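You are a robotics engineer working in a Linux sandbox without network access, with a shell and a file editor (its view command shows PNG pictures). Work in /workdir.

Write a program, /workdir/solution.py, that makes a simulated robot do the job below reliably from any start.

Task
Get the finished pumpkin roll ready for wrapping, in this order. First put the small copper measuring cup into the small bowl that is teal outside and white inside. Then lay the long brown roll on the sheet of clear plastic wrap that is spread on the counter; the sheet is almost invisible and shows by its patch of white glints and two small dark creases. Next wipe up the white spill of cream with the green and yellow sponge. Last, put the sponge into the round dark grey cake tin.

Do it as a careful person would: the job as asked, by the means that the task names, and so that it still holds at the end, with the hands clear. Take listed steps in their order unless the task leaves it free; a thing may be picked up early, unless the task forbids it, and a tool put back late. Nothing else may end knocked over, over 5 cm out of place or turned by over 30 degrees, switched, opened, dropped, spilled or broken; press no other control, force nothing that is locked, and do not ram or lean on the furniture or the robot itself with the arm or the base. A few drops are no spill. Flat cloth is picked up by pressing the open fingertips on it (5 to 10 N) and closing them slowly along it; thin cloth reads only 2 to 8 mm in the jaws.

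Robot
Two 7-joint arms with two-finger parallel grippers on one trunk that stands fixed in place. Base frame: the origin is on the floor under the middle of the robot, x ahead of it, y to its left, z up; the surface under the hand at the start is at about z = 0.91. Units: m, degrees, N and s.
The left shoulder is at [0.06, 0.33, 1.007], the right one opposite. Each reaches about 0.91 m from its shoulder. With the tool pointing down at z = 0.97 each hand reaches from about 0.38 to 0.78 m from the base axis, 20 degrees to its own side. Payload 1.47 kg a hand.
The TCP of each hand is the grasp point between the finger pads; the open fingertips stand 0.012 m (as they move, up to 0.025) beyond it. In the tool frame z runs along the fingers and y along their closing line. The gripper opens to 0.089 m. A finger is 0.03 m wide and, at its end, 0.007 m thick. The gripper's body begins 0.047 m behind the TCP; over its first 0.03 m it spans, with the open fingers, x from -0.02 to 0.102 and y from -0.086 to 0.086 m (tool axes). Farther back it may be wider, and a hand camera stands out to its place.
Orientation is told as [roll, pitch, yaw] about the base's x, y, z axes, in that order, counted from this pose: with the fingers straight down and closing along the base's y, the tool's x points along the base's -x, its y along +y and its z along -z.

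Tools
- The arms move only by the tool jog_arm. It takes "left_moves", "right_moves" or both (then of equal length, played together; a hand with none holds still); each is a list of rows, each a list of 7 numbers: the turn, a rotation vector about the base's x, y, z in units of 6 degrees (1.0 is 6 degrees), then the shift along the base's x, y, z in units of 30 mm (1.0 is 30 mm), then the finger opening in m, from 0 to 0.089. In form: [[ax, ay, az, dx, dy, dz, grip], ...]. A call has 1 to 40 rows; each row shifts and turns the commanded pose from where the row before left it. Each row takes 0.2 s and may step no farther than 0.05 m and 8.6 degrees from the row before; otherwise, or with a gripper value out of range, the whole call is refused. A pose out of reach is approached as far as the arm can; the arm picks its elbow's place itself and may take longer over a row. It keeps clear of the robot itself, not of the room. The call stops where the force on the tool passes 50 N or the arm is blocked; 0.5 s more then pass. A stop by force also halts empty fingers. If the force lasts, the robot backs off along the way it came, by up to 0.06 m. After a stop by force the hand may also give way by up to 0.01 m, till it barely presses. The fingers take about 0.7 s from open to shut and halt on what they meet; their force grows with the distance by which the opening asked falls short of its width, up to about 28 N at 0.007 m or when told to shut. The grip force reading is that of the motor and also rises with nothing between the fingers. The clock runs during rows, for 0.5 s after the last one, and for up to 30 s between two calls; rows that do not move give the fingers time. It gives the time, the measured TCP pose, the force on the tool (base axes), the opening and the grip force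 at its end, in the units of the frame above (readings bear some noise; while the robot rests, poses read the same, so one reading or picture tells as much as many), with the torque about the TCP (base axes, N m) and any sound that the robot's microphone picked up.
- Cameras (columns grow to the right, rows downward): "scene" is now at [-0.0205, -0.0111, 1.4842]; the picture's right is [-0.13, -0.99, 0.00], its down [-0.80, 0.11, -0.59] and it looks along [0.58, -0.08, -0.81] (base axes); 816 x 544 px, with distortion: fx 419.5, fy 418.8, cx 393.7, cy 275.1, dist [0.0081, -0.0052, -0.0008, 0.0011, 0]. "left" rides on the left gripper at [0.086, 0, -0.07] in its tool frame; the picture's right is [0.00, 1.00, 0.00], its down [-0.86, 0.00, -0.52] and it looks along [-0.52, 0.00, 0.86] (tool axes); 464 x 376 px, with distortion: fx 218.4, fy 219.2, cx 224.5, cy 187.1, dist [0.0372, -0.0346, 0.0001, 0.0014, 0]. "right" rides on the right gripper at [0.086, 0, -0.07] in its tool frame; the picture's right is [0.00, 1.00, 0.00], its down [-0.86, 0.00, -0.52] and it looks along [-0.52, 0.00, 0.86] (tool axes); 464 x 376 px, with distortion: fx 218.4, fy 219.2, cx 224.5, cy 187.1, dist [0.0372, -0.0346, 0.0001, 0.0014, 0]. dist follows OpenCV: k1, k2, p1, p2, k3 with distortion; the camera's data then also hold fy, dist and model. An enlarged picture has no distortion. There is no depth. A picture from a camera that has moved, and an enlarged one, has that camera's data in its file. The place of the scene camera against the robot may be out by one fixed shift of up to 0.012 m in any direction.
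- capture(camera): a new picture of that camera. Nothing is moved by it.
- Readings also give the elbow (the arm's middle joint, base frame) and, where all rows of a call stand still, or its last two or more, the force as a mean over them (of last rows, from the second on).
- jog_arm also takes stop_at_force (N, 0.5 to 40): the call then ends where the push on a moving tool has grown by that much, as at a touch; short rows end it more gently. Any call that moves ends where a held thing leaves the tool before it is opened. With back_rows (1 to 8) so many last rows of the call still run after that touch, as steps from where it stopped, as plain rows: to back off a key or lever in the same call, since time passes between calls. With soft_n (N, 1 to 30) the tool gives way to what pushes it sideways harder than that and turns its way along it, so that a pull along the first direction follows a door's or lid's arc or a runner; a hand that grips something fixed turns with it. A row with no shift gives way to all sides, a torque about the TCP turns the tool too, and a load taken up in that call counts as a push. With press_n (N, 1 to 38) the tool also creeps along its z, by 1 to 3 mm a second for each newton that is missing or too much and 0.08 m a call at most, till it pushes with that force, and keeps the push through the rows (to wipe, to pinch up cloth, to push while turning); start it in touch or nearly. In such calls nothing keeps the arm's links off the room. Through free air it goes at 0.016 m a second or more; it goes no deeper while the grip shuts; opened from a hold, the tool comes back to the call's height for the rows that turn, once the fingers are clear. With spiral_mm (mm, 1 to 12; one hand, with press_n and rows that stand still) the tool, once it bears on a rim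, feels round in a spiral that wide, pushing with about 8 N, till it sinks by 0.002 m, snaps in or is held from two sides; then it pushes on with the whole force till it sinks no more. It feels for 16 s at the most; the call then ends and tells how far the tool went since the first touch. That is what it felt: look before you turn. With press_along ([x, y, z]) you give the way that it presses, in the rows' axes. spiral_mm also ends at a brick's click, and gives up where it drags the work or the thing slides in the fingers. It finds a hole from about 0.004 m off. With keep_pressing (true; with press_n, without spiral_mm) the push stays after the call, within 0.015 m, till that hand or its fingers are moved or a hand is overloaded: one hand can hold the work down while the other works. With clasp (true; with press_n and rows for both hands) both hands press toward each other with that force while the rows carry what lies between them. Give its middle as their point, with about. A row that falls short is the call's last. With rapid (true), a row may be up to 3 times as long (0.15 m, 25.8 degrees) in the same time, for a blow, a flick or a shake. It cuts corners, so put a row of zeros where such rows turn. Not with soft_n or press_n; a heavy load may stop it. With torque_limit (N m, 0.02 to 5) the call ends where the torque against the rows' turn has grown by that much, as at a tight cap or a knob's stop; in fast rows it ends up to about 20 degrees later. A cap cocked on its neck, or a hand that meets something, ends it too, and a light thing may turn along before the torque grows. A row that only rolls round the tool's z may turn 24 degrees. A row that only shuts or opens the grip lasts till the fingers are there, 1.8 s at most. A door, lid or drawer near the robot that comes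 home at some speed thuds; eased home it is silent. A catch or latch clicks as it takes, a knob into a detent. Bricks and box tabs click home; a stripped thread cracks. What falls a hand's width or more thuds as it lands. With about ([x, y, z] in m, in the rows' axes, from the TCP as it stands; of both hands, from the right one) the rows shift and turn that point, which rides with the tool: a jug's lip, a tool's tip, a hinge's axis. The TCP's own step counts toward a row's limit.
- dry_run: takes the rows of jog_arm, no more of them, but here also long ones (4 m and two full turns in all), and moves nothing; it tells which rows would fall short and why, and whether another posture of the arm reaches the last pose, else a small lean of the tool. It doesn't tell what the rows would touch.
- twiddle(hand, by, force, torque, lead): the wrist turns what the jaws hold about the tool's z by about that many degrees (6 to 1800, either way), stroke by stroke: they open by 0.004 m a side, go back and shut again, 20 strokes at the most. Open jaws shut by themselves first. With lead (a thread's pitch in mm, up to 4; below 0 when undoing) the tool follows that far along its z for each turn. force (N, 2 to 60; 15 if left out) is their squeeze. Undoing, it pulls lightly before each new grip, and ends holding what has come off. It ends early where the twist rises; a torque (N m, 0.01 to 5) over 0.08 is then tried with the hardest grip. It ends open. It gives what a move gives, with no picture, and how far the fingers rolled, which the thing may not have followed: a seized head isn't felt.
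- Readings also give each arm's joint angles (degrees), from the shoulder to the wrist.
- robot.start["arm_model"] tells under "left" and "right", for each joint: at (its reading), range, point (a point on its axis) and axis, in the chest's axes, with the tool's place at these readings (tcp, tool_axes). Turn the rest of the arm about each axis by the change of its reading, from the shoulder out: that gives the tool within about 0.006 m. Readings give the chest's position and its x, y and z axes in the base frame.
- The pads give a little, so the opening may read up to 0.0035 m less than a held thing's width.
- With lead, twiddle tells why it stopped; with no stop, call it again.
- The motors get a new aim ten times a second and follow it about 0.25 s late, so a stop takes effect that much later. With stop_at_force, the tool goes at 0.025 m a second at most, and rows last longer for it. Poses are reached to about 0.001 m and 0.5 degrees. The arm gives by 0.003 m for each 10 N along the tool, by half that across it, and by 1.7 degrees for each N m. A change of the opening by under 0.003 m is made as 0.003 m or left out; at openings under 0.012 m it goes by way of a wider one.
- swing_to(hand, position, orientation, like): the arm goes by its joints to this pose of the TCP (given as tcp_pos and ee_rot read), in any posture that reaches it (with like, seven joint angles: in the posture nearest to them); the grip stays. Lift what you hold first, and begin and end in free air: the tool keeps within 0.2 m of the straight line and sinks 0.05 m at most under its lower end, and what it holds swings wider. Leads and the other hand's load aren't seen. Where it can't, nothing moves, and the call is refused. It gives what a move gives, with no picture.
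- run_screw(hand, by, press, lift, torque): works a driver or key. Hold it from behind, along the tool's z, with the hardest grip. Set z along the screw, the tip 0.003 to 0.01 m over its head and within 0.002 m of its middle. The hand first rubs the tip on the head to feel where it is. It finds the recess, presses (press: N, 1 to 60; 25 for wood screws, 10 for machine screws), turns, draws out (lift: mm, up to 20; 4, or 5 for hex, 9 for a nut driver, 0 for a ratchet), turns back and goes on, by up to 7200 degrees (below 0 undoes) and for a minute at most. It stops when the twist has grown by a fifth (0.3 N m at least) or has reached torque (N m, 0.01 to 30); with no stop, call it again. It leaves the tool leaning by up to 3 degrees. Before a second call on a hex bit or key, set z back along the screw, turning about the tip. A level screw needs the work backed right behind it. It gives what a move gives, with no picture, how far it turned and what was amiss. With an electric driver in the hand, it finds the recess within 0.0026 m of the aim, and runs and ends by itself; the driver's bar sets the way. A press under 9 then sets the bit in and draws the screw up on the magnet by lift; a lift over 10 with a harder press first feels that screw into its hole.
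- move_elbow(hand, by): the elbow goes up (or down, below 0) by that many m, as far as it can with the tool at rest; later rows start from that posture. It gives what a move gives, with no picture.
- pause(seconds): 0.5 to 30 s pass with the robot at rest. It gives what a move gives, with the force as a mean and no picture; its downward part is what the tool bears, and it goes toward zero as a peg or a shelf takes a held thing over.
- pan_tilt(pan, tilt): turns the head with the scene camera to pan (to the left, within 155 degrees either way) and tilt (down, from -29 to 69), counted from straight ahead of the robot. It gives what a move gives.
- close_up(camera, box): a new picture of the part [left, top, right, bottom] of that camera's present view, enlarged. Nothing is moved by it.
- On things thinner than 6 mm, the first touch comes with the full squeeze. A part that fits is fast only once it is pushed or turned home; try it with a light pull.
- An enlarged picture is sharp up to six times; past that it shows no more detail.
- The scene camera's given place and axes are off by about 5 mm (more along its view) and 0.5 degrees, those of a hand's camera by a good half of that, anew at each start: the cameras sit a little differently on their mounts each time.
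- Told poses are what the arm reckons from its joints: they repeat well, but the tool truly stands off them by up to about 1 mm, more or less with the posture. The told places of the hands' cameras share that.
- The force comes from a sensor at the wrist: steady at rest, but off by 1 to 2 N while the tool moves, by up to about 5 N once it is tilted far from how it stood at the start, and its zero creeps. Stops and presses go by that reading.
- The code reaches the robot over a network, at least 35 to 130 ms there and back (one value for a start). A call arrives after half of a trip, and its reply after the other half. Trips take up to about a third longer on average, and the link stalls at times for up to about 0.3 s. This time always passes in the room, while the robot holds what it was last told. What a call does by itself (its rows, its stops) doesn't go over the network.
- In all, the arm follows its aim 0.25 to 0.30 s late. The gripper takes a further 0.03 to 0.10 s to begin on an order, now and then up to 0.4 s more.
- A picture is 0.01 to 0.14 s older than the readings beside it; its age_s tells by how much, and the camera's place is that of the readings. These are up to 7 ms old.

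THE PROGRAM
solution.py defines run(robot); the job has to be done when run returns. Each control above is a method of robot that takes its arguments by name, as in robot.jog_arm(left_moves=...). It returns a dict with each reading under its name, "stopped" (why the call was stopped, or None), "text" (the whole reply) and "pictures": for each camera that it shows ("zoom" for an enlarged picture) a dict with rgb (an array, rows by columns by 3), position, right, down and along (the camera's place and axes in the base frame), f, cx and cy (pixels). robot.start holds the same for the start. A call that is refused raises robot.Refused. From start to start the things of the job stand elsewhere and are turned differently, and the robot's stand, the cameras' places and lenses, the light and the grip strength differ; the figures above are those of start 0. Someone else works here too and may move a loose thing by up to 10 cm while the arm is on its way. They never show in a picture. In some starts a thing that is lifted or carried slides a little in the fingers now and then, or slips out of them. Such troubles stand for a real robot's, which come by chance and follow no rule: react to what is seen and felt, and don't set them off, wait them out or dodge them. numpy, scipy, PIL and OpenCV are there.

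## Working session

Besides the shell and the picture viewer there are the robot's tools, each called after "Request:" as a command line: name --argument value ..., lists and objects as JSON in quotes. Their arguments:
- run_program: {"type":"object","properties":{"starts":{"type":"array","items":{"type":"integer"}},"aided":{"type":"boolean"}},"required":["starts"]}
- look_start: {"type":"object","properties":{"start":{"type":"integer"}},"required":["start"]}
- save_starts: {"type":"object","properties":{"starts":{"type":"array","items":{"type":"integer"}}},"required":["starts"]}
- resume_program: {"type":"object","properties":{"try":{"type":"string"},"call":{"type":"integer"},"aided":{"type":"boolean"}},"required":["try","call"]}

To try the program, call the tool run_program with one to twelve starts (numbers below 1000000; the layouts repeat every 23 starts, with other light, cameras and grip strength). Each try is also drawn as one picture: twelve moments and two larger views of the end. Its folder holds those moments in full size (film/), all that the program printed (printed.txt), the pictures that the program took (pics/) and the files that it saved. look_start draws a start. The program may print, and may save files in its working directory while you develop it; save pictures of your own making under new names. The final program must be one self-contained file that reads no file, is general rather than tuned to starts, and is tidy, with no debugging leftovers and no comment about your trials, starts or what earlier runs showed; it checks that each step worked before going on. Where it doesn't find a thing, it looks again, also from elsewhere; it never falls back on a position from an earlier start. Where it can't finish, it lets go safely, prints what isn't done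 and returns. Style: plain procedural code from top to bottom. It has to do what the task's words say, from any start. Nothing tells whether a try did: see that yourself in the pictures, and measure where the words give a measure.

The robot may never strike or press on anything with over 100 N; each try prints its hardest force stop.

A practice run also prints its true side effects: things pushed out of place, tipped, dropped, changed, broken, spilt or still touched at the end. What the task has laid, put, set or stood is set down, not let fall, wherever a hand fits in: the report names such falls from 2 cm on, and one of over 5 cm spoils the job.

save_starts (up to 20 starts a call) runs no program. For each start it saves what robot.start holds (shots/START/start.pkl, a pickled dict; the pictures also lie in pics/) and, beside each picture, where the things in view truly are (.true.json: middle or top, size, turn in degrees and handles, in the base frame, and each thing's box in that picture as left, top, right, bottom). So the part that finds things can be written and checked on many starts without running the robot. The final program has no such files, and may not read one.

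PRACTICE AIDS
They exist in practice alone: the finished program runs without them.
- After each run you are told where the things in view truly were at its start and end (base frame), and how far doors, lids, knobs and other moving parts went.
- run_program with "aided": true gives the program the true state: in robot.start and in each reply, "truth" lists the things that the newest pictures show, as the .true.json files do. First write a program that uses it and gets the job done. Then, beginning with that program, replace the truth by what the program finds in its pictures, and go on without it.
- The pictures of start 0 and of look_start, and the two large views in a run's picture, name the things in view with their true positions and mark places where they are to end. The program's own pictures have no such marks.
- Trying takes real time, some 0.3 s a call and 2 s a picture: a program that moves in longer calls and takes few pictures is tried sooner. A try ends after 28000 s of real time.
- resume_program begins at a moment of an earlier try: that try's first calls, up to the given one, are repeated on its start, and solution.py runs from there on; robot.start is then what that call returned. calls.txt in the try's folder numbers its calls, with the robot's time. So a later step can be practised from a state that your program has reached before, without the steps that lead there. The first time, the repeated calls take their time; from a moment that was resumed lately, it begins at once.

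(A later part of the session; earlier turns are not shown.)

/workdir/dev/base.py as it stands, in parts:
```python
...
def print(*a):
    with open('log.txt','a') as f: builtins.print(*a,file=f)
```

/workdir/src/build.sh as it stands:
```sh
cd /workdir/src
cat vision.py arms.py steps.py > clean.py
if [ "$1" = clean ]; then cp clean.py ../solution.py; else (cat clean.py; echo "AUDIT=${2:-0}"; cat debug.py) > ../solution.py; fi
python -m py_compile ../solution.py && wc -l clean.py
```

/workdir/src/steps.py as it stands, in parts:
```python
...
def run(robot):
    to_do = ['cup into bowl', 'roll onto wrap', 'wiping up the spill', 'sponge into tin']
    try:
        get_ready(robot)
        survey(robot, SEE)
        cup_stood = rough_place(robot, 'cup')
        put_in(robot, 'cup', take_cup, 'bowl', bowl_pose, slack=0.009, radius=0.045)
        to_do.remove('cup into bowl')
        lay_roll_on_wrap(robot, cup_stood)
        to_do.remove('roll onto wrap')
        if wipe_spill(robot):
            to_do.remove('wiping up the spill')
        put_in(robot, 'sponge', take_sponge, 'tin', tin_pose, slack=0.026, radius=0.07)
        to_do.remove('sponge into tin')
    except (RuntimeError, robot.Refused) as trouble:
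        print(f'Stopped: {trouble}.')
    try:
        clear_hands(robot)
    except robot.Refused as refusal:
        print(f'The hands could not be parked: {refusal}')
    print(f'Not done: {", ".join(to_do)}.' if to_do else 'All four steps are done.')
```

View /workdir/dev/v.jpg

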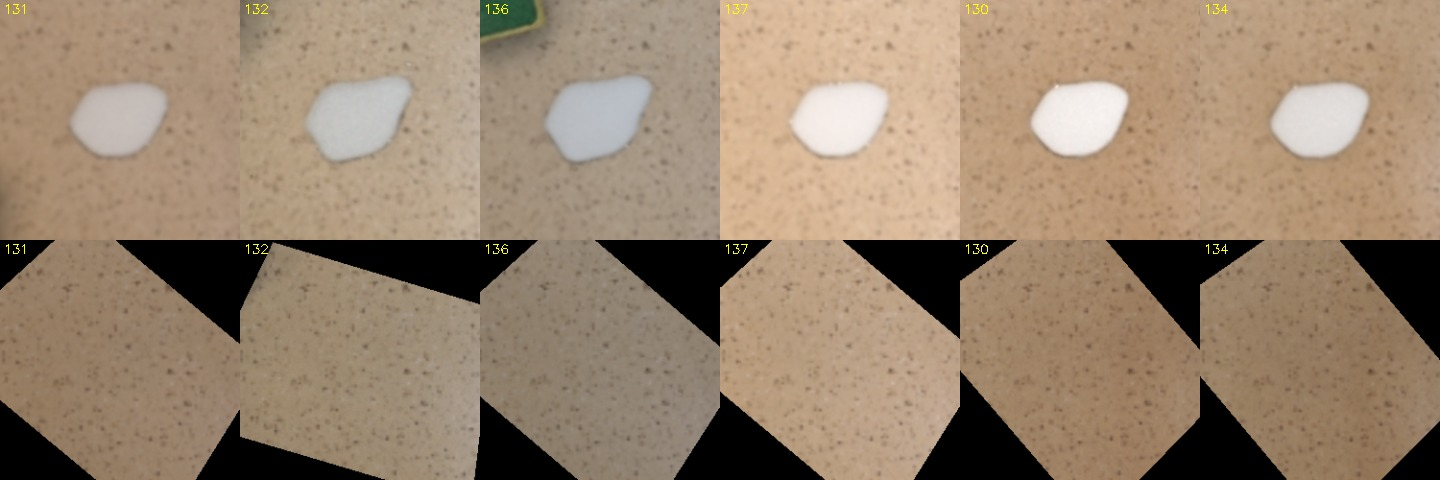

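```bash
cd /workdir/src && sh build.sh clean && cd .. && (python -m pyflakes solution.py 2>&1 | head); grep -nE "#|open\(|print\(|truth|import " solution.py; awk 'length>120{print FNR": "length}' solution.py; python - <<'E'
import ast,re
src=open('/workdir/solution.py').read(); t=ast.parse(src)
names=[n.name for n in t.body if isinstance(n,ast.FunctionDef)]+[x.id for n in t.body if isinstance(n,ast.Assign) for tg in n.targets for x in ast.walk(tg) if isinstance(x,ast.Name)]
print('unused:',[n for n in names if len(re.findall(r'\b'+n+r'\b',src))<2])
E
head -12 solution.py
```

```text
867 clean.py
python3.13: No module named pyflakes
1:import cv2
2:import numpy as np
3:from scipy import ndimage
4:from scipy.spatial.distance import cdist
5:from scipy.spatial.transform import Rotation
7:# Measures of the things (m). Heights are counted from the floor.
17:MIRROR_LINES = np.arange(-15, 15.1, 0.5)    # columns, counted from the middle of a hand's picture
20:# ---------------------------------------------------------------- pictures
137:# ---------------------------------------------------------------- the things
303:# ---------------------------------------------------------------- arms
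313:reading = {}    # the newest readings
314:aim = {}        # the commanded pose of each hand
315:opening = {}    # the commanded opening of each hand
316:taken_at = {}   # for a hand that holds something, the pose at which it took it
317:known = {}      # the newest sighting of each thing
318:symmetry = {}   # for each hand's camera, the finger symmetry summed over its pictures
451:# ---------------------------------------------------------------- looking for things
582:# ---------------------------------------------------------------- taking and setting down
717:    if reading[hand + '_grip_width'] < 0.039:    # missed, or tipping with a finger inside
766:# ---------------------------------------------------------------- the job
862:        print(f'Stopped: {trouble}.')
866:        print(f'The hands could not be parked: {refusal}')
867:    print(f'Not done: {", ".join(to_do)}.' if to_do else 'All four steps are done.')
unused: []
import cv2
import numpy as np
from scipy import ndimage
from scipy.spatial.distance import cdist
from scipy.spatial.transform import Rotation

# Measures of the things (m). Heights are counted from the floor.
TOP = 0.91
CUP_R, CUP_RIM = 0.027, TOP + 0.030
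BOWL_R, BOWL_RIM = 0.073, TOP + 0.068
TIN_R, TIN_RIM = 0.103, TOP + 0.075
ROLL_SIZE, ROLL_TOP = (0.25, 0.08), TOP + 0.072
```

```bash
cd /workdir/src && python - <<'E'
t=open('steps.py').read()
t=t.replace('''    to_do = ['cup into bowl', 'roll onto wrap', 'wiping up the spill', 'sponge into tin']
''','''    to_do = ['cup into bowl', 'roll onto wrap', 'wiping up the spill', 'sponge into tin']
    for notes in (taken_at, known, symmetry):
        notes.clear()
''')
open('steps.py','w').write(t)
E
sh build.sh clean; tail -28 ../solution.py; python -c "print([(s,s%23) for s in range(138,149)])"
```

```text
869 clean.py
            release(robot, hand, 0.035)
    for hand in SHOULDER:
        park(robot, hand)


def run(robot):
    to_do = ['cup into bowl', 'roll onto wrap', 'wiping up the spill', 'sponge into tin']
    for notes in (taken_at, known, symmetry):
        notes.clear()
    try:
        get_ready(robot)
        survey(robot, SEE)
        cup_stood = rough_place(robot, 'cup')
        put_in(robot, 'cup', take_cup, 'bowl', bowl_pose, slack=0.009, radius=0.045)
        to_do.remove('cup into bowl')
        lay_roll_on_wrap(robot, cup_stood)
        to_do.remove('roll onto wrap')
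        if wipe_spill(robot):
            to_do.remove('wiping up the spill')
        put_in(robot, 'sponge', take_sponge, 'tin', tin_pose, slack=0.026, radius=0.07)
        to_do.remove('sponge into tin')
    except (RuntimeError, robot.Refused) as trouble:
        print(f'Stopped: {trouble}.')
    try:
        clear_hands(robot)
    except robot.Refused as refusal:
        print(f'The hands could not be parked: {refusal}')
    print(f'Not done: {", ".join(to_do)}.' if to_do else 'All four steps are done.')
[(138, 0), (139, 1), (140, 2), (141, 3), (142, 4), (143, 5), (144, 6), (145, 7), (146, 8), (147, 9), (148, 10)]
```

Request:
run_program --starts '[138,139,140,141,142,143,144,145,146,147,148,777777]'

```text
start 138: the program ran to its end; ended at 154 s after 126 calls; force stops 0; side effects: none; picture: runs/026_start138/film.png
truly, at the start (base frame, m): copper measuring cup middle [0.52, -0.457, 0.925], turned -178.0 degrees; cereal bowl middle [0.68, -0.27, 0.944], turned -90.0 degrees; pumpkin roll middle [0.38, -0.161, 0.946]; plastic wrap sheet middle [0.425, -0.396, 0.91], its own corners [[0.245, -0.245, 0.91], [0.312, -0.495, 0.91], [0.605, -0.545, 0.91], [0.536, -0.327, 0.91]], 96% lying open; sponge middle [0.264, 0.113, 0.926]; cake tin middle [0.444, 0.269, 0.947], turned 86.0 degrees; tap lever middle [0.545, -0.093, 0.967], turned to 0.0 degrees (shut 0.0, open 55.0)
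truly, at the end (base frame, m): copper measuring cup middle [0.673, -0.274, 0.933], turned -151.0 degrees; cereal bowl middle [0.68, -0.27, 0.944], turned -90.0 degrees; pumpkin roll middle [0.432, -0.402, 0.946]; plastic wrap sheet middle [0.425, -0.396, 0.91], its own corners [[0.245, -0.245, 0.91], [0.312, -0.495, 0.91], [0.605, -0.545, 0.91], [0.536, -0.327, 0.91]], 96% lying open; sponge middle [0.443, 0.271, 0.93]; cake tin middle [0.444, 0.269, 0.947], turned 86.0 degrees
truly, parts that move: tap lever turns from 0 (shut) to 55 (open) degrees: 0 at the start, 0 to 0 on the way, 0 at the end
All four steps are done.

start 139: the program ran to its end; ended at 165 s after 127 calls; force stops 0; side effects: none; picture: runs/026_start139/film.png
truly, at the start (base frame, m): copper measuring cup middle [0.433, -0.484, 0.925], turned -7.0 degrees; cereal bowl middle [0.68, -0.27, 0.944], turned -90.0 degrees; pumpkin roll middle [0.38, -0.161, 0.946]; plastic wrap sheet middle [0.425, -0.396, 0.91], its own corners [[0.245, -0.245, 0.91], [0.312, -0.495, 0.91], [0.605, -0.545, 0.91], [0.536, -0.327, 0.91]], 96% lying open; sponge middle [0.28, 0.093, 0.926]; cake tin middle [0.309, 0.327, 0.947], turned -21.0 degrees; tap lever middle [0.545, -0.093, 0.967], turned to 0.0 degrees (shut 0.0, open 55.0)
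truly, at the end (base frame, m): copper measuring cup middle [0.701, -0.264, 0.933], turned 28.0 degrees; cereal bowl middle [0.68, -0.27, 0.944], turned -90.0 degrees; pumpkin roll middle [0.428, -0.399, 0.946]; plastic wrap sheet middle [0.425, -0.396, 0.91], its own corners [[0.245, -0.245, 0.91], [0.312, -0.495, 0.91], [0.605, -0.545, 0.91], [0.536, -0.327, 0.91]], 96% lying open; sponge middle [0.31, 0.329, 0.93]; cake tin middle [0.309, 0.327, 0.947], turned -21.0 degrees
truly, parts that move: tap lever turns from 0 (shut) to 55 (open) degrees: 0 at the start, 0 to 0 on the way, 0 at the end
All four steps are done.

start 140: the program ran to its end; ended at 167 s after 124 calls; force stops 0; side effects: none; picture: runs/026_start140/film.png
truly, at the start (base frame, m): copper measuring cup middle [0.391, -0.413, 0.925], turned 128.0 degrees; cereal bowl middle [0.64, -0.157, 0.944], turned -179.0 degrees; pumpkin roll middle [0.38, -0.161, 0.946]; plastic wrap sheet middle [0.425, -0.396, 0.91], its own corners [[0.245, -0.245, 0.91], [0.312, -0.495, 0.91], [0.605, -0.545, 0.91], [0.536, -0.327, 0.91]], 96% lying open; sponge middle [0.298, 0.253, 0.926]; cake tin middle [0.485, 0.186, 0.947], turned 98.0 degrees; tap lever middle [0.545, -0.093, 0.967], turned to 0.0 degrees (shut 0.0, open 55.0)
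truly, at the end (base frame, m): copper measuring cup middle [0.632, -0.155, 0.933], turned 170.0 degrees; cereal bowl middle [0.64, -0.157, 0.944], turned -179.0 degrees; pumpkin roll middle [0.428, -0.401, 0.945]; plastic wrap sheet middle [0.425, -0.396, 0.91], its own corners [[0.245, -0.245, 0.91], [0.312, -0.495, 0.91], [0.605, -0.545, 0.91], [0.536, -0.327, 0.91]], 96% lying open; sponge middle [0.48, 0.187, 0.93]; cake tin middle [0.485, 0.186, 0.947], turned 98.0 degrees
truly, parts that move: tap lever turns from 0 (shut) to 55 (open) degrees: 0 at the start, 0 to 0 on the way, 0 at the end
All four steps are done.

start 141: the program ran to its end; ended at 152 s after 128 calls; force stops 0; side effects: none; picture: runs/026_start141/film.png
truly, at the start (base frame, m): copper measuring cup middle [0.543, -0.252, 0.925], turned 80.0 degrees; cereal bowl middle [0.68, -0.22, 0.944], turned -90.0 degrees; pumpkin roll middle [0.38, -0.111, 0.946]; plastic wrap sheet middle [0.425, -0.346, 0.91], its own corners [[0.245, -0.195, 0.91], [0.312, -0.445, 0.91], [0.605, -0.495, 0.91], [0.536, -0.277, 0.91]], 96% lying open; sponge middle [0.373, 0.162, 0.926]; cake tin middle [0.361, 0.364, 0.947], turned 19.0 degrees; tap lever middle [0.545, -0.043, 0.967], turned to 0.0 degrees (shut 0.0, open 55.0)
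truly, at the end (base frame, m): copper measuring cup middle [0.691, -0.213, 0.933], turned 42.0 degrees; cereal bowl middle [0.68, -0.22, 0.944], turned -90.0 degrees; pumpkin roll middle [0.427, -0.342, 0.946]; plastic wrap sheet middle [0.425, -0.346, 0.91], its own corners [[0.245, -0.195, 0.91], [0.312, -0.445, 0.91], [0.605, -0.495, 0.91], [0.536, -0.277, 0.91]], 96% lying open; sponge middle [0.356, 0.363, 0.93]; cake tin middle [0.361, 0.364, 0.947], turned 19.0 degrees
truly, parts that move: tap lever turns from 0 (shut) to 55 (open) degrees: 0 at the start, 0 to 0 on the way, 0 at the end
All four steps are done.

start 142: the program ran to its end; ended at 155 s after 122 calls; force stops 0; side effects: none; picture: runs/026_start142/film.png
truly, at the start (base frame, m): copper measuring cup middle [0.511, -0.33, 0.925], turned 21.0 degrees; cereal bowl middle [0.7, -0.421, 0.944], turned 76.0 degrees; pumpkin roll middle [0.38, -0.161, 0.946]; plastic wrap sheet middle [0.425, -0.396, 0.91], its own corners [[0.245, -0.245, 0.91], [0.312, -0.495, 0.91], [0.605, -0.545, 0.91], [0.536, -0.327, 0.91]], 96% lying open; sponge middle [0.259, 0.232, 0.926]; cake tin middle [0.449, 0.375, 0.947], turned 12.0 degrees; tap lever middle [0.545, -0.093, 0.967], turned to 0.0 degrees (shut 0.0, open 55.0)
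truly, at the end (base frame, m): copper measuring cup middle [0.711, -0.42, 0.933], turned 15.0 degrees; cereal bowl middle [0.7, -0.421, 0.944], turned 76.0 degrees; pumpkin roll middle [0.427, -0.393, 0.946]; plastic wrap sheet middle [0.425, -0.396, 0.91], its own corners [[0.245, -0.245, 0.91], [0.312, -0.495, 0.91], [0.605, -0.545, 0.91], [0.536, -0.327, 0.91]], 96% lying open; sponge middle [0.443, 0.373, 0.93]; cake tin middle [0.449, 0.375, 0.947], turned 12.0 degrees
truly, parts that move: tap lever turns from 0 (shut) to 55 (open) degrees: 0 at the start, 0 to 0 on the way, 0 at the end
All four steps are done.

start 143: the program ran to its end; ended at 169 s after 123 calls; force stops 0; side effects: none; picture: runs/026_start143/film.png
truly, at the start (base frame, m): copper measuring cup middle [0.329, -0.767, 0.925], turned -170.0 degrees; cereal bowl middle [0.73, -0.62, 0.944], turned -90.0 degrees; pumpkin roll middle [0.43, -0.511, 0.946]; plastic wrap sheet middle [0.475, -0.746, 0.91], its own corners [[0.295, -0.595, 0.91], [0.362, -0.845, 0.91], [0.655, -0.895, 0.91], [0.586, -0.677, 0.91]], 96% lying open; sponge middle [0.318, -0.029, 0.926]; cake tin middle [0.514, -0.056, 0.947], turned 0.0 degrees
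truly, at the end (base frame, m): copper measuring cup middle [0.72, -0.619, 0.933], turned -175.0 degrees; cereal bowl middle [0.73, -0.62, 0.944], turned -90.0 degrees; pumpkin roll middle [0.471, -0.747, 0.946]; plastic wrap sheet middle [0.475, -0.746, 0.91], its own corners [[0.295, -0.595, 0.91], [0.362, -0.845, 0.91], [0.655, -0.895, 0.91], [0.586, -0.677, 0.91]], 96% lying open; sponge middle [0.499, -0.061, 0.93]; cake tin middle [0.514, -0.056, 0.947], turned 0.0 degrees; tap lever middle [0.595, -0.443, 0.967], turned to 0.0 degrees (shut 0.0, open 55.0)
truly, parts that move: tap lever turns from 0 (shut) to 55 (open) degrees: 0 at the start, 0 to 0 on the way, 0 at the end
All four steps are done.

start 144: the program ran to its end; ended at 187 s after 142 calls; force stops 0; side effects: none; picture: runs/026_start144/film.png
truly, at the start (base frame, m): copper measuring cup middle [0.512, -0.468, 0.925], turned 105.0 degrees; cereal bowl middle [0.68, -0.22, 0.944], turned -90.0 degrees; pumpkin roll middle [0.38, -0.111, 0.946]; plastic wrap sheet middle [0.425, -0.346, 0.91], its own corners [[0.245, -0.195, 0.91], [0.312, -0.445, 0.91], [0.605, -0.495, 0.91], [0.536, -0.277, 0.91]], 96% lying open; sponge middle [0.267, 0.228, 0.926]; cake tin middle [0.46, 0.392, 0.947], turned 166.0 degrees; tap lever middle [0.545, -0.043, 0.967], turned to 0.0 degrees (shut 0.0, open 55.0)
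truly, at the end (base frame, m): copper measuring cup middle [0.678, -0.214, 0.933], turned 166.0 degrees; cereal bowl middle [0.68, -0.22, 0.944], turned -90.0 degrees; pumpkin roll middle [0.432, -0.359, 0.946]; plastic wrap sheet middle [0.425, -0.346, 0.91], its own corners [[0.245, -0.195, 0.91], [0.312, -0.445, 0.91], [0.605, -0.495, 0.91], [0.536, -0.277, 0.91]], 96% lying open; sponge middle [0.456, 0.393, 0.93]; cake tin middle [0.46, 0.392, 0.947], turned 166.0 degrees
truly, parts that move: tap lever turns from 0 (shut) to 55 (open) degrees: 0 at the start, 0 to 0 on the way, 0 at the end
All four steps are done.

start 145: the program ran to its end; ended at 163 s after 122 calls; force stops 0; side effects: none; picture: runs/026_start145/film.png
truly, at the start (base frame, m): copper measuring cup middle [0.448, -0.394, 0.925], turned -36.0 degrees; cereal bowl middle [0.657, -0.142, 0.944], turned 71.0 degrees; pumpkin roll middle [0.38, -0.161, 0.946]; plastic wrap sheet middle [0.425, -0.396, 0.91], its own corners [[0.245, -0.245, 0.91], [0.312, -0.495, 0.91], [0.605, -0.545, 0.91], [0.536, -0.327, 0.91]], 96% lying open; sponge middle [0.264, 0.171, 0.926]; cake tin middle [0.495, 0.302, 0.947], turned 160.0 degrees; tap lever middle [0.545, -0.093, 0.967], turned to 0.0 degrees (shut 0.0, open 55.0)
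truly, at the end (base frame, m): copper measuring cup middle [0.664, -0.146, 0.933], turned -9.0 degrees; cereal bowl middle [0.657, -0.142, 0.944], turned 71.0 degrees; pumpkin roll middle [0.429, -0.403, 0.946]; plastic wrap sheet middle [0.425, -0.396, 0.91], its own corners [[0.245, -0.245, 0.91], [0.312, -0.495, 0.91], [0.605, -0.545, 0.91], [0.536, -0.327, 0.91]], 96% lying open; sponge middle [0.487, 0.301, 0.93]; cake tin middle [0.495, 0.302, 0.947], turned 160.0 degrees
truly, parts that move: tap lever turns from 0 (shut) to 55 (open) degrees: 0 at the start, 0 to 0 on the way, 0 at the end
All four steps are done.

start 146: the program ran to its end; ended at 166 s after 126 calls; force stops 0; side effects: none; picture: runs/026_start146/film.png
truly, at the start (base frame, m): copper measuring cup middle [0.328, -0.314, 0.925], turned -165.0 degrees; cereal bowl middle [0.665, -0.098, 0.944], turned -83.0 degrees; pumpkin roll middle [0.38, -0.111, 0.946]; plastic wrap sheet middle [0.425, -0.346, 0.91], its own corners [[0.245, -0.195, 0.91], [0.312, -0.445, 0.91], [0.605, -0.495, 0.91], [0.536, -0.277, 0.91]], 96% lying open; sponge middle [0.255, 0.155, 0.926]; cake tin middle [0.448, 0.418, 0.947], turned -86.0 degrees; tap lever middle [0.545, -0.043, 0.967], turned to 0.0 degrees (shut 0.0, open 55.0)
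truly, at the end (base frame, m): copper measuring cup middle [0.66, -0.102, 0.933], turned -154.0 degrees; cereal bowl middle [0.665, -0.098, 0.944], turned -83.0 degrees; pumpkin roll middle [0.413, -0.347, 0.946]; plastic wrap sheet middle [0.425, -0.346, 0.91], its own corners [[0.245, -0.195, 0.91], [0.312, -0.445, 0.91], [0.605, -0.495, 0.91], [0.536, -0.277, 0.91]], 96% lying open; sponge middle [0.442, 0.418, 0.93]; cake tin middle [0.448, 0.418, 0.947], turned -86.0 degrees
truly, parts that move: tap lever turns from 0 (shut) to 55 (open) degrees: 0 at the start, 0 to 0 on the way, 0 at the end
All four steps are done.

start 147: the program ran to its end; ended at 169 s after 125 calls; force stops 0; side effects: none; picture: runs/026_start147/film.png
truly, at the start (base frame, m): copper measuring cup middle [0.549, -0.528, 0.925], turned 158.0 degrees; cereal bowl middle [0.689, -0.156, 0.944], turned 178.0 degrees; pumpkin roll middle [0.38, -0.161, 0.946]; plastic wrap sheet middle [0.425, -0.396, 0.91], its own corners [[0.245, -0.245, 0.91], [0.312, -0.495, 0.91], [0.605, -0.545, 0.91], [0.536, -0.327, 0.91]], 96% lying open; sponge middle [0.294, 0.193, 0.926]; cake tin middle [0.499, 0.216, 0.947], turned -78.0 degrees; tap lever middle [0.545, -0.093, 0.967], turned to 0.0 degrees (shut 0.0, open 55.0)
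truly, at the end (base frame, m): copper measuring cup middle [0.682, -0.162, 0.933], turned -167.0 degrees; cereal bowl middle [0.689, -0.156, 0.944], turned 178.0 degrees; pumpkin roll middle [0.428, -0.404, 0.946]; plastic wrap sheet middle [0.425, -0.396, 0.91], its own corners [[0.245, -0.245, 0.91], [0.312, -0.495, 0.91], [0.604, -0.545, 0.91], [0.536, -0.327, 0.91]], 96% lying open; sponge middle [0.493, 0.216, 0.93]; cake tin middle [0.499, 0.216, 0.947], turned -78.0 degrees
truly, parts that move: tap lever turns from 0 (shut) to 55 (open) degrees: 0 at the start, 0 to 0 on the way, 0 at the end
All four steps are done.

start 148: the program ran to its end; ended at 166 s after 128 calls; force stops 0; side effects: none; picture: runs/026_start148/film.png
truly, at the start (base frame, m): copper measuring cup middle [0.25, -0.317, 0.925], turned 151.0 degrees; cereal bowl middle [0.686, -0.225, 0.944], turned -90.0 degrees; pumpkin roll middle [0.38, -0.161, 0.946]; plastic wrap sheet middle [0.425, -0.396, 0.91], its own corners [[0.245, -0.245, 0.91], [0.312, -0.495, 0.91], [0.605, -0.545, 0.91], [0.536, -0.327, 0.91]], 96% lying open; sponge middle [0.244, 0.203, 0.926]; cake tin middle [0.489, 0.331, 0.947], turned -116.0 degrees; tap lever middle [0.545, -0.093, 0.967], turned to 0.0 degrees (shut 0.0, open 55.0)
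truly, at the end (base frame, m): copper measuring cup middle [0.677, -0.223, 0.933], turned 158.0 degrees; cereal bowl middle [0.686, -0.225, 0.944], turned -90.0 degrees; pumpkin roll middle [0.418, -0.393, 0.946]; plastic wrap sheet middle [0.425, -0.396, 0.91], its own corners [[0.245, -0.246, 0.91], [0.312, -0.495, 0.91], [0.605, -0.545, 0.91], [0.536, -0.327, 0.91]], 96% lying open; sponge middle [0.486, 0.328, 0.93]; cake tin middle [0.489, 0.331, 0.947], turned -116.0 degrees
truly, parts that move: tap lever turns from 0 (shut) to 55 (open) degrees: 0 at the start, 0 to 0 on the way, 0 at the end
All four steps are done.

start 777777: the program ran to its end; ended at 176 s after 129 calls; force stops 0; side effects: none; picture: runs/026_start777777/film.png
truly, at the start (base frame, m): copper measuring cup middle [0.549, -0.528, 0.925], turned 158.0 degrees; cereal bowl middle [0.689, -0.156, 0.944], turned 178.0 degrees; pumpkin roll middle [0.38, -0.161, 0.946]; plastic wrap sheet middle [0.425, -0.396, 0.91], its own corners [[0.245, -0.245, 0.91], [0.312, -0.495, 0.91], [0.605, -0.545, 0.91], [0.536, -0.327, 0.91]], 96% lying open; sponge middle [0.294, 0.193, 0.926]; cake tin middle [0.499, 0.216, 0.947], turned -78.0 degrees; tap lever middle [0.545, -0.093, 0.967], turned to 0.0 degrees (shut 0.0, open 55.0)
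truly, at the end (base frame, m): copper measuring cup middle [0.682, -0.157, 0.933], turned -164.0 degrees; cereal bowl middle [0.689, -0.156, 0.944], turned 178.0 degrees; pumpkin roll middle [0.423, -0.407, 0.945]; plastic wrap sheet middle [0.425, -0.396, 0.91], its own corners [[0.245, -0.245, 0.91], [0.312, -0.495, 0.91], [0.605, -0.545, 0.91], [0.536, -0.327, 0.91]], 96% lying open; sponge middle [0.494, 0.217, 0.93]; cake tin middle [0.499, 0.216, 0.947], turned -78.0 degrees
truly, parts that move: tap lever turns from 0 (shut) to 55 (open) degrees: 0 at the start, 0 to 0 on the way, 0 at the end
All four steps are done.
```

```bash
cd /workdir/runs && sed -n 15,50p 026_start144/calls.txt | cut -c1-170; ls 026_start144/pics | tr '\n' ' ' | cut -c1-900
```

```text
15 19.6 s dry_run
16 19.7 s capture
17 19.9 s dry_run
18 20.8 s jog_arm
19 21.8 s jog_arm
20 25.8 s jog_arm
21 28.0 s jog_arm
22 30.4 s jog_arm
23 31.4 s jog_arm
24 32.8 s jog_arm
25 34.0 s jog_arm
26 34.1 s dry_run
27 35.9 s jog_arm
28 38.1 s jog_arm
29 38.1 s capture
30 40.0 s jog_arm
31 40.1 s capture
32 40.2 s dry_run
33 40.3 s dry_run
34 42.5 s jog_arm
35 42.6 s dry_run
36 42.7 s capture
37 42.9 s dry_run
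38 43.7 s jog_arm
39 44.7 s jog_arm
40 48.7 s jog_arm
41 50.9 s jog_arm
42 53.1 s jog_arm
43 60.7 s jog_arm
44 60.8 s dry_run
45 64.6 s jog_arm
46 64.6 s dry_run
47 64.7 s capture
48 64.8 s dry_run
49 65.7 s jog_arm
50 66.6 s jog_arm
000_left.json 000_left.png 000_right.json 000_right.png 000_scene.json 000_scene.png 006_scene.json 006_scene.png 007_left.json 007_left.png 008_right.json 008_right.png 011_right.json 011_right.png 013_right.json 013_right.png 018_right.json 018_right.png 035_right.json 035_right.png 037_right.json 037_right.png 042_right.json 042_right.png 056_right.json 056_right.png 070_right.json 070_right.png 071_right.json 071_right.png 073_right.json 073_right.png 074_zoom.json 074_zoom.png 077_right.json 077_right.png 078_zoom.json 078_zoom.png 080_right.json 080_right.png 085_right.json 085_right.png 107_right.json 107_right.png 109_right.json 109_right.png 110_zoom.json 110_zoom.png 112_right.json 112_right.png 113_zoom.json 113_zoom.png 116_left.json 116_left.png 119_left.json 119_left.png 121_left.json 121_left.png 126_left.json 126_left.png 147_left.json 147_left.png 148_zoom.json 148_zoom.
```

View /workdir/runs/026_start144/film.png

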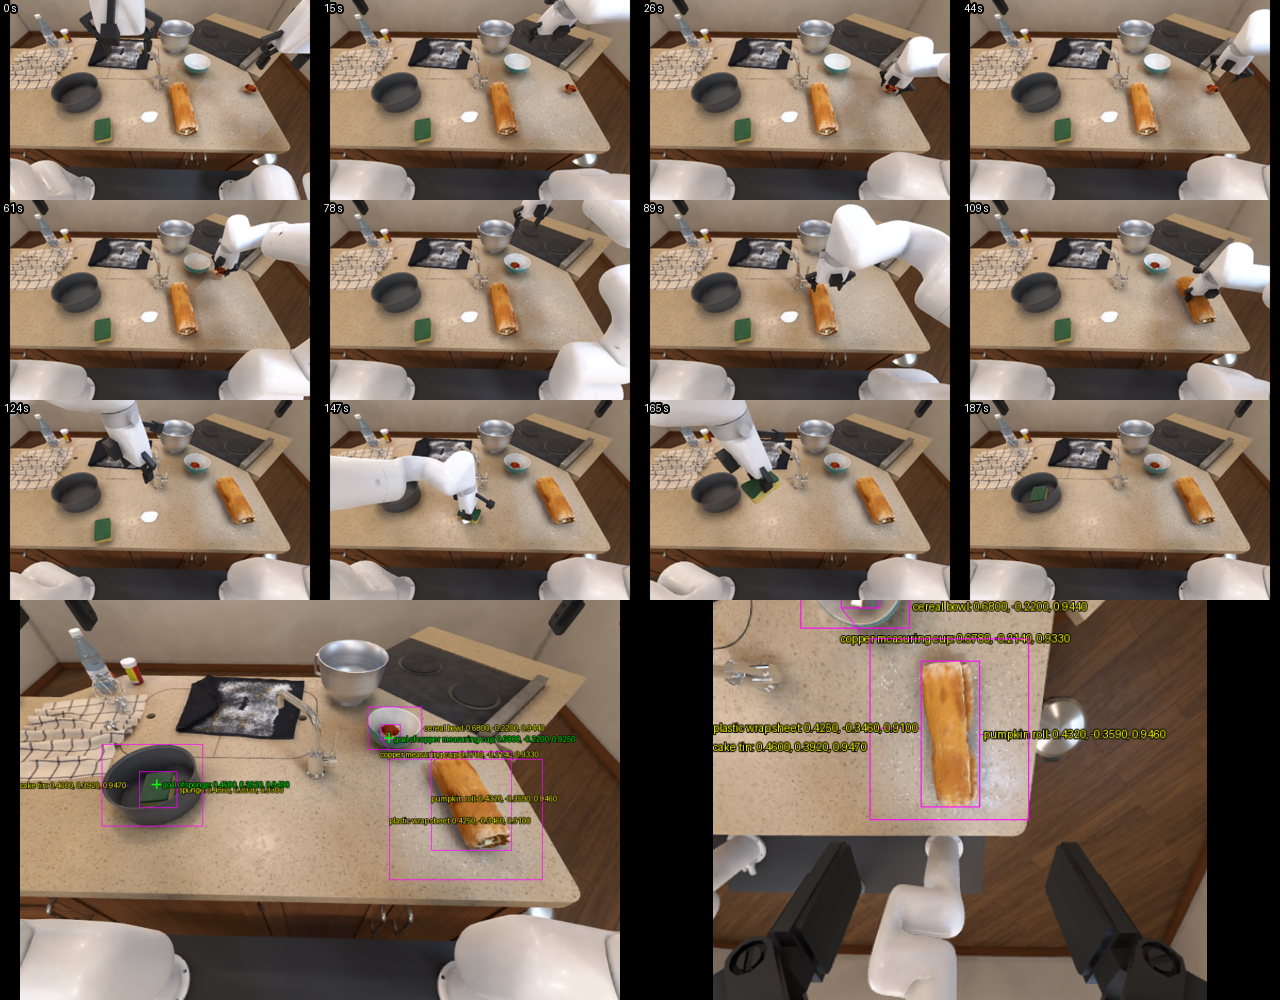

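```bash
python -c "
import random; random.seed(5)
print([23*random.randrange(1000,43000)+k for k in range(11,23)])"
```

```text
[961917, 408032, 563421, 821942, 66715, 724861, 398400, 101172, 259436, 193657, 583416, 730042]
```

Request:
run_program --starts '[961917,408032,563421,821942,66715,724861,398400,101172,259436,193657,583416,730042]'

```text
start 961917: the program ran to its end; ended at 157 s after 125 calls; force stops 0; side effects: none; picture: runs/027_start961917/film.png
truly, at the start (base frame, m): copper measuring cup middle [0.486, -0.498, 0.925], turned 42.0 degrees; cereal bowl middle [0.704, -0.42, 0.944], turned 13.0 degrees; pumpkin roll middle [0.38, -0.161, 0.946]; plastic wrap sheet middle [0.425, -0.396, 0.91], its own corners [[0.245, -0.245, 0.91], [0.312, -0.495, 0.91], [0.605, -0.545, 0.91], [0.536, -0.327, 0.91]], 96% lying open; sponge middle [0.297, 0.192, 0.926]; cake tin middle [0.508, 0.198, 0.947], turned 105.0 degrees; tap lever middle [0.545, -0.093, 0.967], turned to 0.0 degrees (shut 0.0, open 55.0)
truly, at the end (base frame, m): copper measuring cup middle [0.718, -0.414, 0.933], turned 28.0 degrees; cereal bowl middle [0.704, -0.42, 0.944], turned 13.0 degrees; pumpkin roll middle [0.429, -0.402, 0.946]; plastic wrap sheet middle [0.425, -0.396, 0.91], its own corners [[0.245, -0.245, 0.91], [0.312, -0.495, 0.91], [0.605, -0.545, 0.91], [0.536, -0.327, 0.91]], 96% lying open; sponge middle [0.503, 0.202, 0.93]; cake tin middle [0.508, 0.198, 0.947], turned 105.0 degrees
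truly, parts that move: tap lever turns from 0 (shut) to 55 (open) degrees: 0 at the start, 0 to 0 on the way, 0 at the end
All four steps are done.

start 408032: the program ran to its end; ended at 179 s after 124 calls; force stops 0; side effects: none; picture: runs/027_start408032/film.png
truly, at the start (base frame, m): copper measuring cup middle [0.405, -0.532, 0.925], turned 21.0 degrees; cereal bowl middle [0.68, -0.27, 0.944], turned -90.0 degrees; pumpkin roll middle [0.38, -0.161, 0.946]; plastic wrap sheet middle [0.425, -0.396, 0.91], its own corners [[0.245, -0.245, 0.91], [0.312, -0.495, 0.91], [0.605, -0.545, 0.91], [0.536, -0.327, 0.91]], 96% lying open; sponge middle [0.445, 0.083, 0.926]; cake tin middle [0.433, 0.357, 0.947], turned 116.0 degrees; tap lever middle [0.545, -0.093, 0.967], turned to 0.0 degrees (shut 0.0, open 55.0)
truly, at the end (base frame, m): copper measuring cup middle [0.687, -0.26, 0.933], turned 35.0 degrees; cereal bowl middle [0.68, -0.27, 0.944], turned -90.0 degrees; pumpkin roll middle [0.427, -0.402, 0.946]; plastic wrap sheet middle [0.425, -0.396, 0.91], its own corners [[0.245, -0.245, 0.91], [0.312, -0.495, 0.91], [0.605, -0.545, 0.91], [0.536, -0.327, 0.91]], 96% lying open; sponge middle [0.426, 0.356, 0.93]; cake tin middle [0.433, 0.357, 0.947], turned 116.0 degrees
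truly, parts that move: tap lever turns from 0 (shut) to 55 (open) degrees: 0 at the start, 0 to 0 on the way, 0 at the end
All four steps are done.

start 563421: the program ran to its end; ended at 176 s after 126 calls; force stops 0; side effects: none; picture: runs/027_start563421/film.png
truly, at the start (base frame, m): copper measuring cup middle [0.534, -0.395, 0.925], turned -178.0 degrees; cereal bowl middle [0.68, -0.17, 0.944], turned -90.0 degrees; pumpkin roll middle [0.38, -0.061, 0.946]; plastic wrap sheet middle [0.425, -0.296, 0.91], its own corners [[0.245, -0.145, 0.91], [0.312, -0.395, 0.91], [0.605, -0.445, 0.91], [0.536, -0.227, 0.91]], 96% lying open; sponge middle [0.249, 0.318, 0.926]; cake tin middle [0.47, 0.27, 0.947], turned -90.0 degrees; tap lever middle [0.545, 0.007, 0.967], turned to 0.0 degrees (shut 0.0, open 55.0)
truly, at the end (base frame, m): copper measuring cup middle [0.673, -0.174, 0.933], turned -157.0 degrees; cereal bowl middle [0.68, -0.17, 0.944], turned -90.0 degrees; pumpkin roll middle [0.437, -0.303, 0.946]; plastic wrap sheet middle [0.425, -0.296, 0.91], its own corners [[0.245, -0.145, 0.91], [0.312, -0.395, 0.91], [0.605, -0.445, 0.91], [0.536, -0.227, 0.91]], 96% lying open; sponge middle [0.469, 0.269, 0.93]; cake tin middle [0.47, 0.27, 0.947], turned -90.0 degrees
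truly, parts that move: tap lever turns from 0 (shut) to 55 (open) degrees: 0 at the start, 0 to 0 on the way, 0 at the end
All four steps are done.

start 821942: the program ran to its end; ended at 162 s after 126 calls; force stops 0; side effects: none; picture: runs/027_start821942/film.png
truly, at the start (base frame, m): copper measuring cup middle [0.56, -0.474, 0.925], turned 125.0 degrees; cereal bowl middle [0.686, -0.216, 0.944], turned -177.0 degrees; pumpkin roll middle [0.38, -0.161, 0.946]; plastic wrap sheet middle [0.425, -0.396, 0.91], its own corners [[0.245, -0.245, 0.91], [0.312, -0.495, 0.91], [0.605, -0.545, 0.91], [0.536, -0.327, 0.91]], 96% lying open; sponge middle [0.3, 0.1, 0.926]; cake tin middle [0.343, 0.266, 0.947], turned 178.0 degrees; tap lever middle [0.545, -0.093, 0.967], turned to 0.0 degrees (shut 0.0, open 55.0)
truly, at the end (base frame, m): copper measuring cup middle [0.677, -0.209, 0.933], turned 164.0 degrees; cereal bowl middle [0.686, -0.216, 0.944], turned -177.0 degrees; pumpkin roll middle [0.428, -0.397, 0.946]; plastic wrap sheet middle [0.425, -0.396, 0.91], its own corners [[0.245, -0.245, 0.91], [0.312, -0.495, 0.91], [0.605, -0.545, 0.91], [0.536, -0.327, 0.91]], 96% lying open; sponge middle [0.343, 0.266, 0.93]; cake tin middle [0.343, 0.266, 0.947], turned 178.0 degrees
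truly, parts that move: tap lever turns from 0 (shut) to 55 (open) degrees: 0 at the start, 0 to 0 on the way, 0 at the end
All four steps are done.

start 66715: the program ran to its end; ended at 166 s after 122 calls; force stops 0; side effects: none; picture: runs/027_start66715/film.png
truly, at the start (base frame, m): copper measuring cup middle [0.391, -0.361, 0.925], turned 155.0 degrees; cereal bowl middle [0.68, -0.115, 0.944], turned -95.0 degrees; pumpkin roll middle [0.38, -0.161, 0.946]; plastic wrap sheet middle [0.425, -0.396, 0.91], its own corners [[0.245, -0.245, 0.91], [0.312, -0.495, 0.91], [0.605, -0.545, 0.91], [0.536, -0.327, 0.91]], 96% lying open; sponge middle [0.281, 0.195, 0.926]; cake tin middle [0.479, 0.306, 0.947], turned 86.0 degrees; tap lever middle [0.545, -0.093, 0.967], turned to 0.0 degrees (shut 0.0, open 55.0)
truly, at the end (base frame, m): copper measuring cup middle [0.676, -0.117, 0.933], turned 173.0 degrees; cereal bowl middle [0.68, -0.115, 0.944], turned -95.0 degrees; pumpkin roll middle [0.423, -0.398, 0.946]; plastic wrap sheet middle [0.425, -0.396, 0.91], its own corners [[0.245, -0.245, 0.91], [0.312, -0.495, 0.91], [0.605, -0.545, 0.91], [0.536, -0.327, 0.91]], 96% lying open; sponge middle [0.474, 0.309, 0.93]; cake tin middle [0.479, 0.306, 0.947], turned 86.0 degrees
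truly, parts that move: tap lever turns from 0 (shut) to 55 (open) degrees: 0 at the start, 0 to 0 on the way, 0 at the end
All four steps are done.

start 724861: the program ran to its end; ended at 177 s after 126 calls; force stops 0; side effects: none; picture: runs/027_start724861/film.png
truly, at the start (base frame, m): copper measuring cup middle [0.338, -0.417, 0.925], turned -64.0 degrees; cereal bowl middle [0.68, -0.17, 0.944], turned -90.0 degrees; pumpkin roll middle [0.38, -0.061, 0.946]; plastic wrap sheet middle [0.425, -0.296, 0.91], its own corners [[0.245, -0.145, 0.91], [0.312, -0.395, 0.91], [0.605, -0.445, 0.91], [0.536, -0.227, 0.91]], 96% lying open; sponge middle [0.261, 0.229, 0.926]; cake tin middle [0.493, 0.336, 0.947], turned 112.0 degrees; tap lever middle [0.545, 0.007, 0.967], turned to 0.0 degrees (shut 0.0, open 55.0)
truly, at the end (base frame, m): copper measuring cup middle [0.691, -0.17, 0.933], turned -20.0 degrees; cereal bowl middle [0.68, -0.17, 0.944], turned -90.0 degrees; pumpkin roll middle [0.413, -0.301, 0.946]; plastic wrap sheet middle [0.425, -0.296, 0.91], its own corners [[0.245, -0.145, 0.91], [0.312, -0.395, 0.91], [0.605, -0.445, 0.91], [0.536, -0.227, 0.91]], 96% lying open; sponge middle [0.486, 0.336, 0.93]; cake tin middle [0.493, 0.336, 0.947], turned 112.0 degrees
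truly, parts that move: tap lever turns from 0 (shut) to 55 (open) degrees: 0 at the start, 0 to 0 on the way, 0 at the end
All four steps are done.

start 398400: the program ran to its end; ended at 173 s after 123 calls; force stops 0; side effects: none; picture: runs/027_start398400/film.png
truly, at the start (base frame, m): copper measuring cup middle [0.368, -0.865, 0.925], turned 141.0 degrees; cereal bowl middle [0.667, -0.542, 0.944], turned -99.0 degrees; pumpkin roll middle [0.38, -0.561, 0.946]; plastic wrap sheet middle [0.425, -0.796, 0.91], its own corners [[0.245, -0.645, 0.91], [0.312, -0.895, 0.91], [0.605, -0.945, 0.91], [0.536, -0.727, 0.91]], 96% lying open; sponge middle [0.241, -0.133, 0.926]; cake tin middle [0.497, -0.22, 0.947], turned 167.0 degrees
truly, at the end (base frame, m): copper measuring cup middle [0.659, -0.54, 0.933], turned -178.0 degrees; cereal bowl middle [0.667, -0.542, 0.944], turned -99.0 degrees; pumpkin roll middle [0.427, -0.79, 0.946]; plastic wrap sheet middle [0.425, -0.796, 0.91], its own corners [[0.245, -0.645, 0.91], [0.312, -0.895, 0.91], [0.605, -0.945, 0.91], [0.536, -0.727, 0.91]], 96% lying open; sponge middle [0.491, -0.22, 0.93]; cake tin middle [0.497, -0.22, 0.947], turned 167.0 degrees; tap lever middle [0.545, -0.493, 0.967], turned to 0.0 degrees (shut 0.0, open 55.0)
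truly, parts that move: tap lever turns from 0 (shut) to 55 (open) degrees: 0 at the start, 0 to 0 on the way, 0 at the end
All four steps are done.

start 101172: the program ran to its end; ended at 175 s after 124 calls; force stops 0; side effects: none; picture: runs/027_start101172/film.png
truly, at the start (base frame, m): copper measuring cup middle [0.402, -0.451, 0.925], turned -179.0 degrees; cereal bowl middle [0.667, -0.089, 0.944], turned 22.0 degrees; pumpkin roll middle [0.38, -0.111, 0.946]; plastic wrap sheet middle [0.425, -0.346, 0.91], its own corners [[0.245, -0.195, 0.91], [0.312, -0.445, 0.91], [0.605, -0.495, 0.91], [0.536, -0.277, 0.91]], 96% lying open; sponge middle [0.247, 0.297, 0.926]; cake tin middle [0.475, 0.331, 0.947], turned -83.0 degrees; tap lever middle [0.545, -0.043, 0.967], turned to 0.0 degrees (shut 0.0, open 55.0)
truly, at the end (base frame, m): copper measuring cup middle [0.662, -0.095, 0.933], turned -137.0 degrees; cereal bowl middle [0.667, -0.089, 0.944], turned 22.0 degrees; pumpkin roll middle [0.421, -0.348, 0.946]; plastic wrap sheet middle [0.425, -0.346, 0.91], its own corners [[0.245, -0.195, 0.91], [0.312, -0.445, 0.91], [0.605, -0.495, 0.91], [0.536, -0.277, 0.91]], 96% lying open; sponge middle [0.47, 0.332, 0.93]; cake tin middle [0.475, 0.331, 0.947], turned -83.0 degrees
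truly, parts that move: tap lever turns from 0 (shut) to 55 (open) degrees: 0 at the start, 0 to 0 on the way, 0 at the end
All four steps are done.

start 259436: the program ran to its end; ended at 179 s after 124 calls; force stops 0; side effects: none; picture: runs/027_start259436/film.png
truly, at the start (base frame, m): copper measuring cup middle [0.467, -0.529, 0.925], turned -117.0 degrees; cereal bowl middle [0.68, -0.27, 0.944], turned -90.0 degrees; pumpkin roll middle [0.38, -0.161, 0.946]; plastic wrap sheet middle [0.425, -0.396, 0.91], its own corners [[0.245, -0.245, 0.91], [0.312, -0.495, 0.91], [0.605, -0.545, 0.91], [0.536, -0.327, 0.91]], 96% lying open; sponge middle [0.242, 0.147, 0.926]; cake tin middle [0.505, 0.215, 0.947], turned -163.0 degrees; tap lever middle [0.545, -0.093, 0.967], turned to 0.0 degrees (shut 0.0, open 55.0)
truly, at the end (base frame, m): copper measuring cup middle [0.693, -0.273, 0.933], turned -41.0 degrees; cereal bowl middle [0.68, -0.27, 0.944], turned -90.0 degrees; pumpkin roll middle [0.43, -0.4, 0.945]; plastic wrap sheet middle [0.425, -0.396, 0.91], its own corners [[0.245, -0.245, 0.91], [0.312, -0.495, 0.91], [0.605, -0.545, 0.91], [0.536, -0.327, 0.91]], 96% lying open; sponge middle [0.496, 0.22, 0.93]; cake tin middle [0.505, 0.215, 0.947], turned -163.0 degrees
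truly, parts that move: tap lever turns from 0 (shut) to 55 (open) degrees: 0 at the start, 0 to 0 on the way, 0 at the end
All four steps are done.

start 193657: the program ran to its end; ended at 185 s after 146 calls; force stops 0; side effects: none; picture: runs/027_start193657/film.png
truly, at the start (base frame, m): copper measuring cup middle [0.465, -0.529, 0.925], turned 100.0 degrees; cereal bowl middle [0.68, -0.27, 0.944], turned -90.0 degrees; pumpkin roll middle [0.38, -0.161, 0.946]; plastic wrap sheet middle [0.425, -0.396, 0.91], its own corners [[0.245, -0.245, 0.91], [0.312, -0.495, 0.91], [0.605, -0.545, 0.91], [0.536, -0.327, 0.91]], 96% lying open; sponge middle [0.278, 0.224, 0.926]; cake tin middle [0.424, 0.41, 0.947], turned -2.0 degrees; tap lever middle [0.545, -0.093, 0.967], turned to 0.0 degrees (shut 0.0, open 55.0)
truly, at the end (base frame, m): copper measuring cup middle [0.671, -0.267, 0.933], turned 162.0 degrees; cereal bowl middle [0.68, -0.27, 0.944], turned -90.0 degrees; pumpkin roll middle [0.428, -0.402, 0.946]; plastic wrap sheet middle [0.425, -0.396, 0.91], its own corners [[0.245, -0.245, 0.91], [0.312, -0.495, 0.91], [0.605, -0.545, 0.91], [0.536, -0.327, 0.91]], 96% lying open; sponge middle [0.419, 0.408, 0.93]; cake tin middle [0.424, 0.41, 0.947], turned -2.0 degrees
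truly, parts that move: tap lever turns from 0 (shut) to 55 (open) degrees: 0 at the start, 0 to 0 on the way, 0 at the end
All four steps are done.

start 583416: the program ran to its end; ended at 156 s after 122 calls; force stops 0; side effects: none; picture: runs/027_start583416/film.png
truly, at the start (base frame, m): copper measuring cup middle [0.545, -0.304, 0.925], turned -82.0 degrees; cereal bowl middle [0.68, -0.17, 0.944], turned -90.0 degrees; pumpkin roll middle [0.38, -0.061, 0.946]; plastic wrap sheet middle [0.425, -0.296, 0.91], its own corners [[0.245, -0.145, 0.91], [0.312, -0.395, 0.91], [0.605, -0.445, 0.91], [0.536, -0.227, 0.91]], 96% lying open; sponge middle [0.463, 0.171, 0.926]; cake tin middle [0.464, 0.469, 0.947], turned -51.0 degrees; tap lever middle [0.545, 0.007, 0.967], turned to 0.0 degrees (shut 0.0, open 55.0)
truly, at the end (base frame, m): copper measuring cup middle [0.691, -0.173, 0.933], turned -20.0 degrees; cereal bowl middle [0.68, -0.17, 0.944], turned -90.0 degrees; pumpkin roll middle [0.431, -0.298, 0.946]; plastic wrap sheet middle [0.425, -0.296, 0.91], its own corners [[0.245, -0.145, 0.91], [0.312, -0.395, 0.91], [0.605, -0.445, 0.91], [0.536, -0.227, 0.91]], 96% lying open; sponge middle [0.459, 0.467, 0.93]; cake tin middle [0.464, 0.469, 0.947], turned -51.0 degrees
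truly, parts that move: tap lever turns from 0 (shut) to 55 (open) degrees: 0 at the start, 0 to 0 on the way, 0 at the end
All four steps are done.

start 730042: the program ran to its end; ended at 165 s after 125 calls; force stops 0; side effects: none; picture: runs/027_start730042/film.png
truly, at the start (base frame, m): copper measuring cup middle [0.498, -0.423, 0.925], turned 149.0 degrees; cereal bowl middle [0.68, -0.17, 0.944], turned -90.0 degrees; pumpkin roll middle [0.38, -0.061, 0.946]; plastic wrap sheet middle [0.425, -0.296, 0.91], its own corners [[0.245, -0.145, 0.91], [0.312, -0.395, 0.91], [0.605, -0.445, 0.91], [0.536, -0.227, 0.91]], 96% lying open; sponge middle [0.256, 0.383, 0.926]; cake tin middle [0.5, 0.343, 0.947], turned 75.0 degrees; tap lever middle [0.545, 0.007, 0.967], turned to 0.0 degrees (shut 0.0, open 55.0)
truly, at the end (base frame, m): copper measuring cup middle [0.67, -0.171, 0.933], turned 172.0 degrees; cereal bowl middle [0.68, -0.17, 0.944], turned -90.0 degrees; pumpkin roll middle [0.427, -0.302, 0.945]; plastic wrap sheet middle [0.425, -0.296, 0.91], its own corners [[0.245, -0.145, 0.91], [0.312, -0.395, 0.91], [0.605, -0.445, 0.91], [0.536, -0.227, 0.91]], 96% lying open; sponge middle [0.495, 0.342, 0.93]; cake tin middle [0.5, 0.343, 0.947], turned 75.0 degrees
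truly, parts that move: tap lever turns from 0 (shut) to 55 (open) degrees: 0 at the start, 0 to 0 on the way, 0 at the end
All four steps are done.
```

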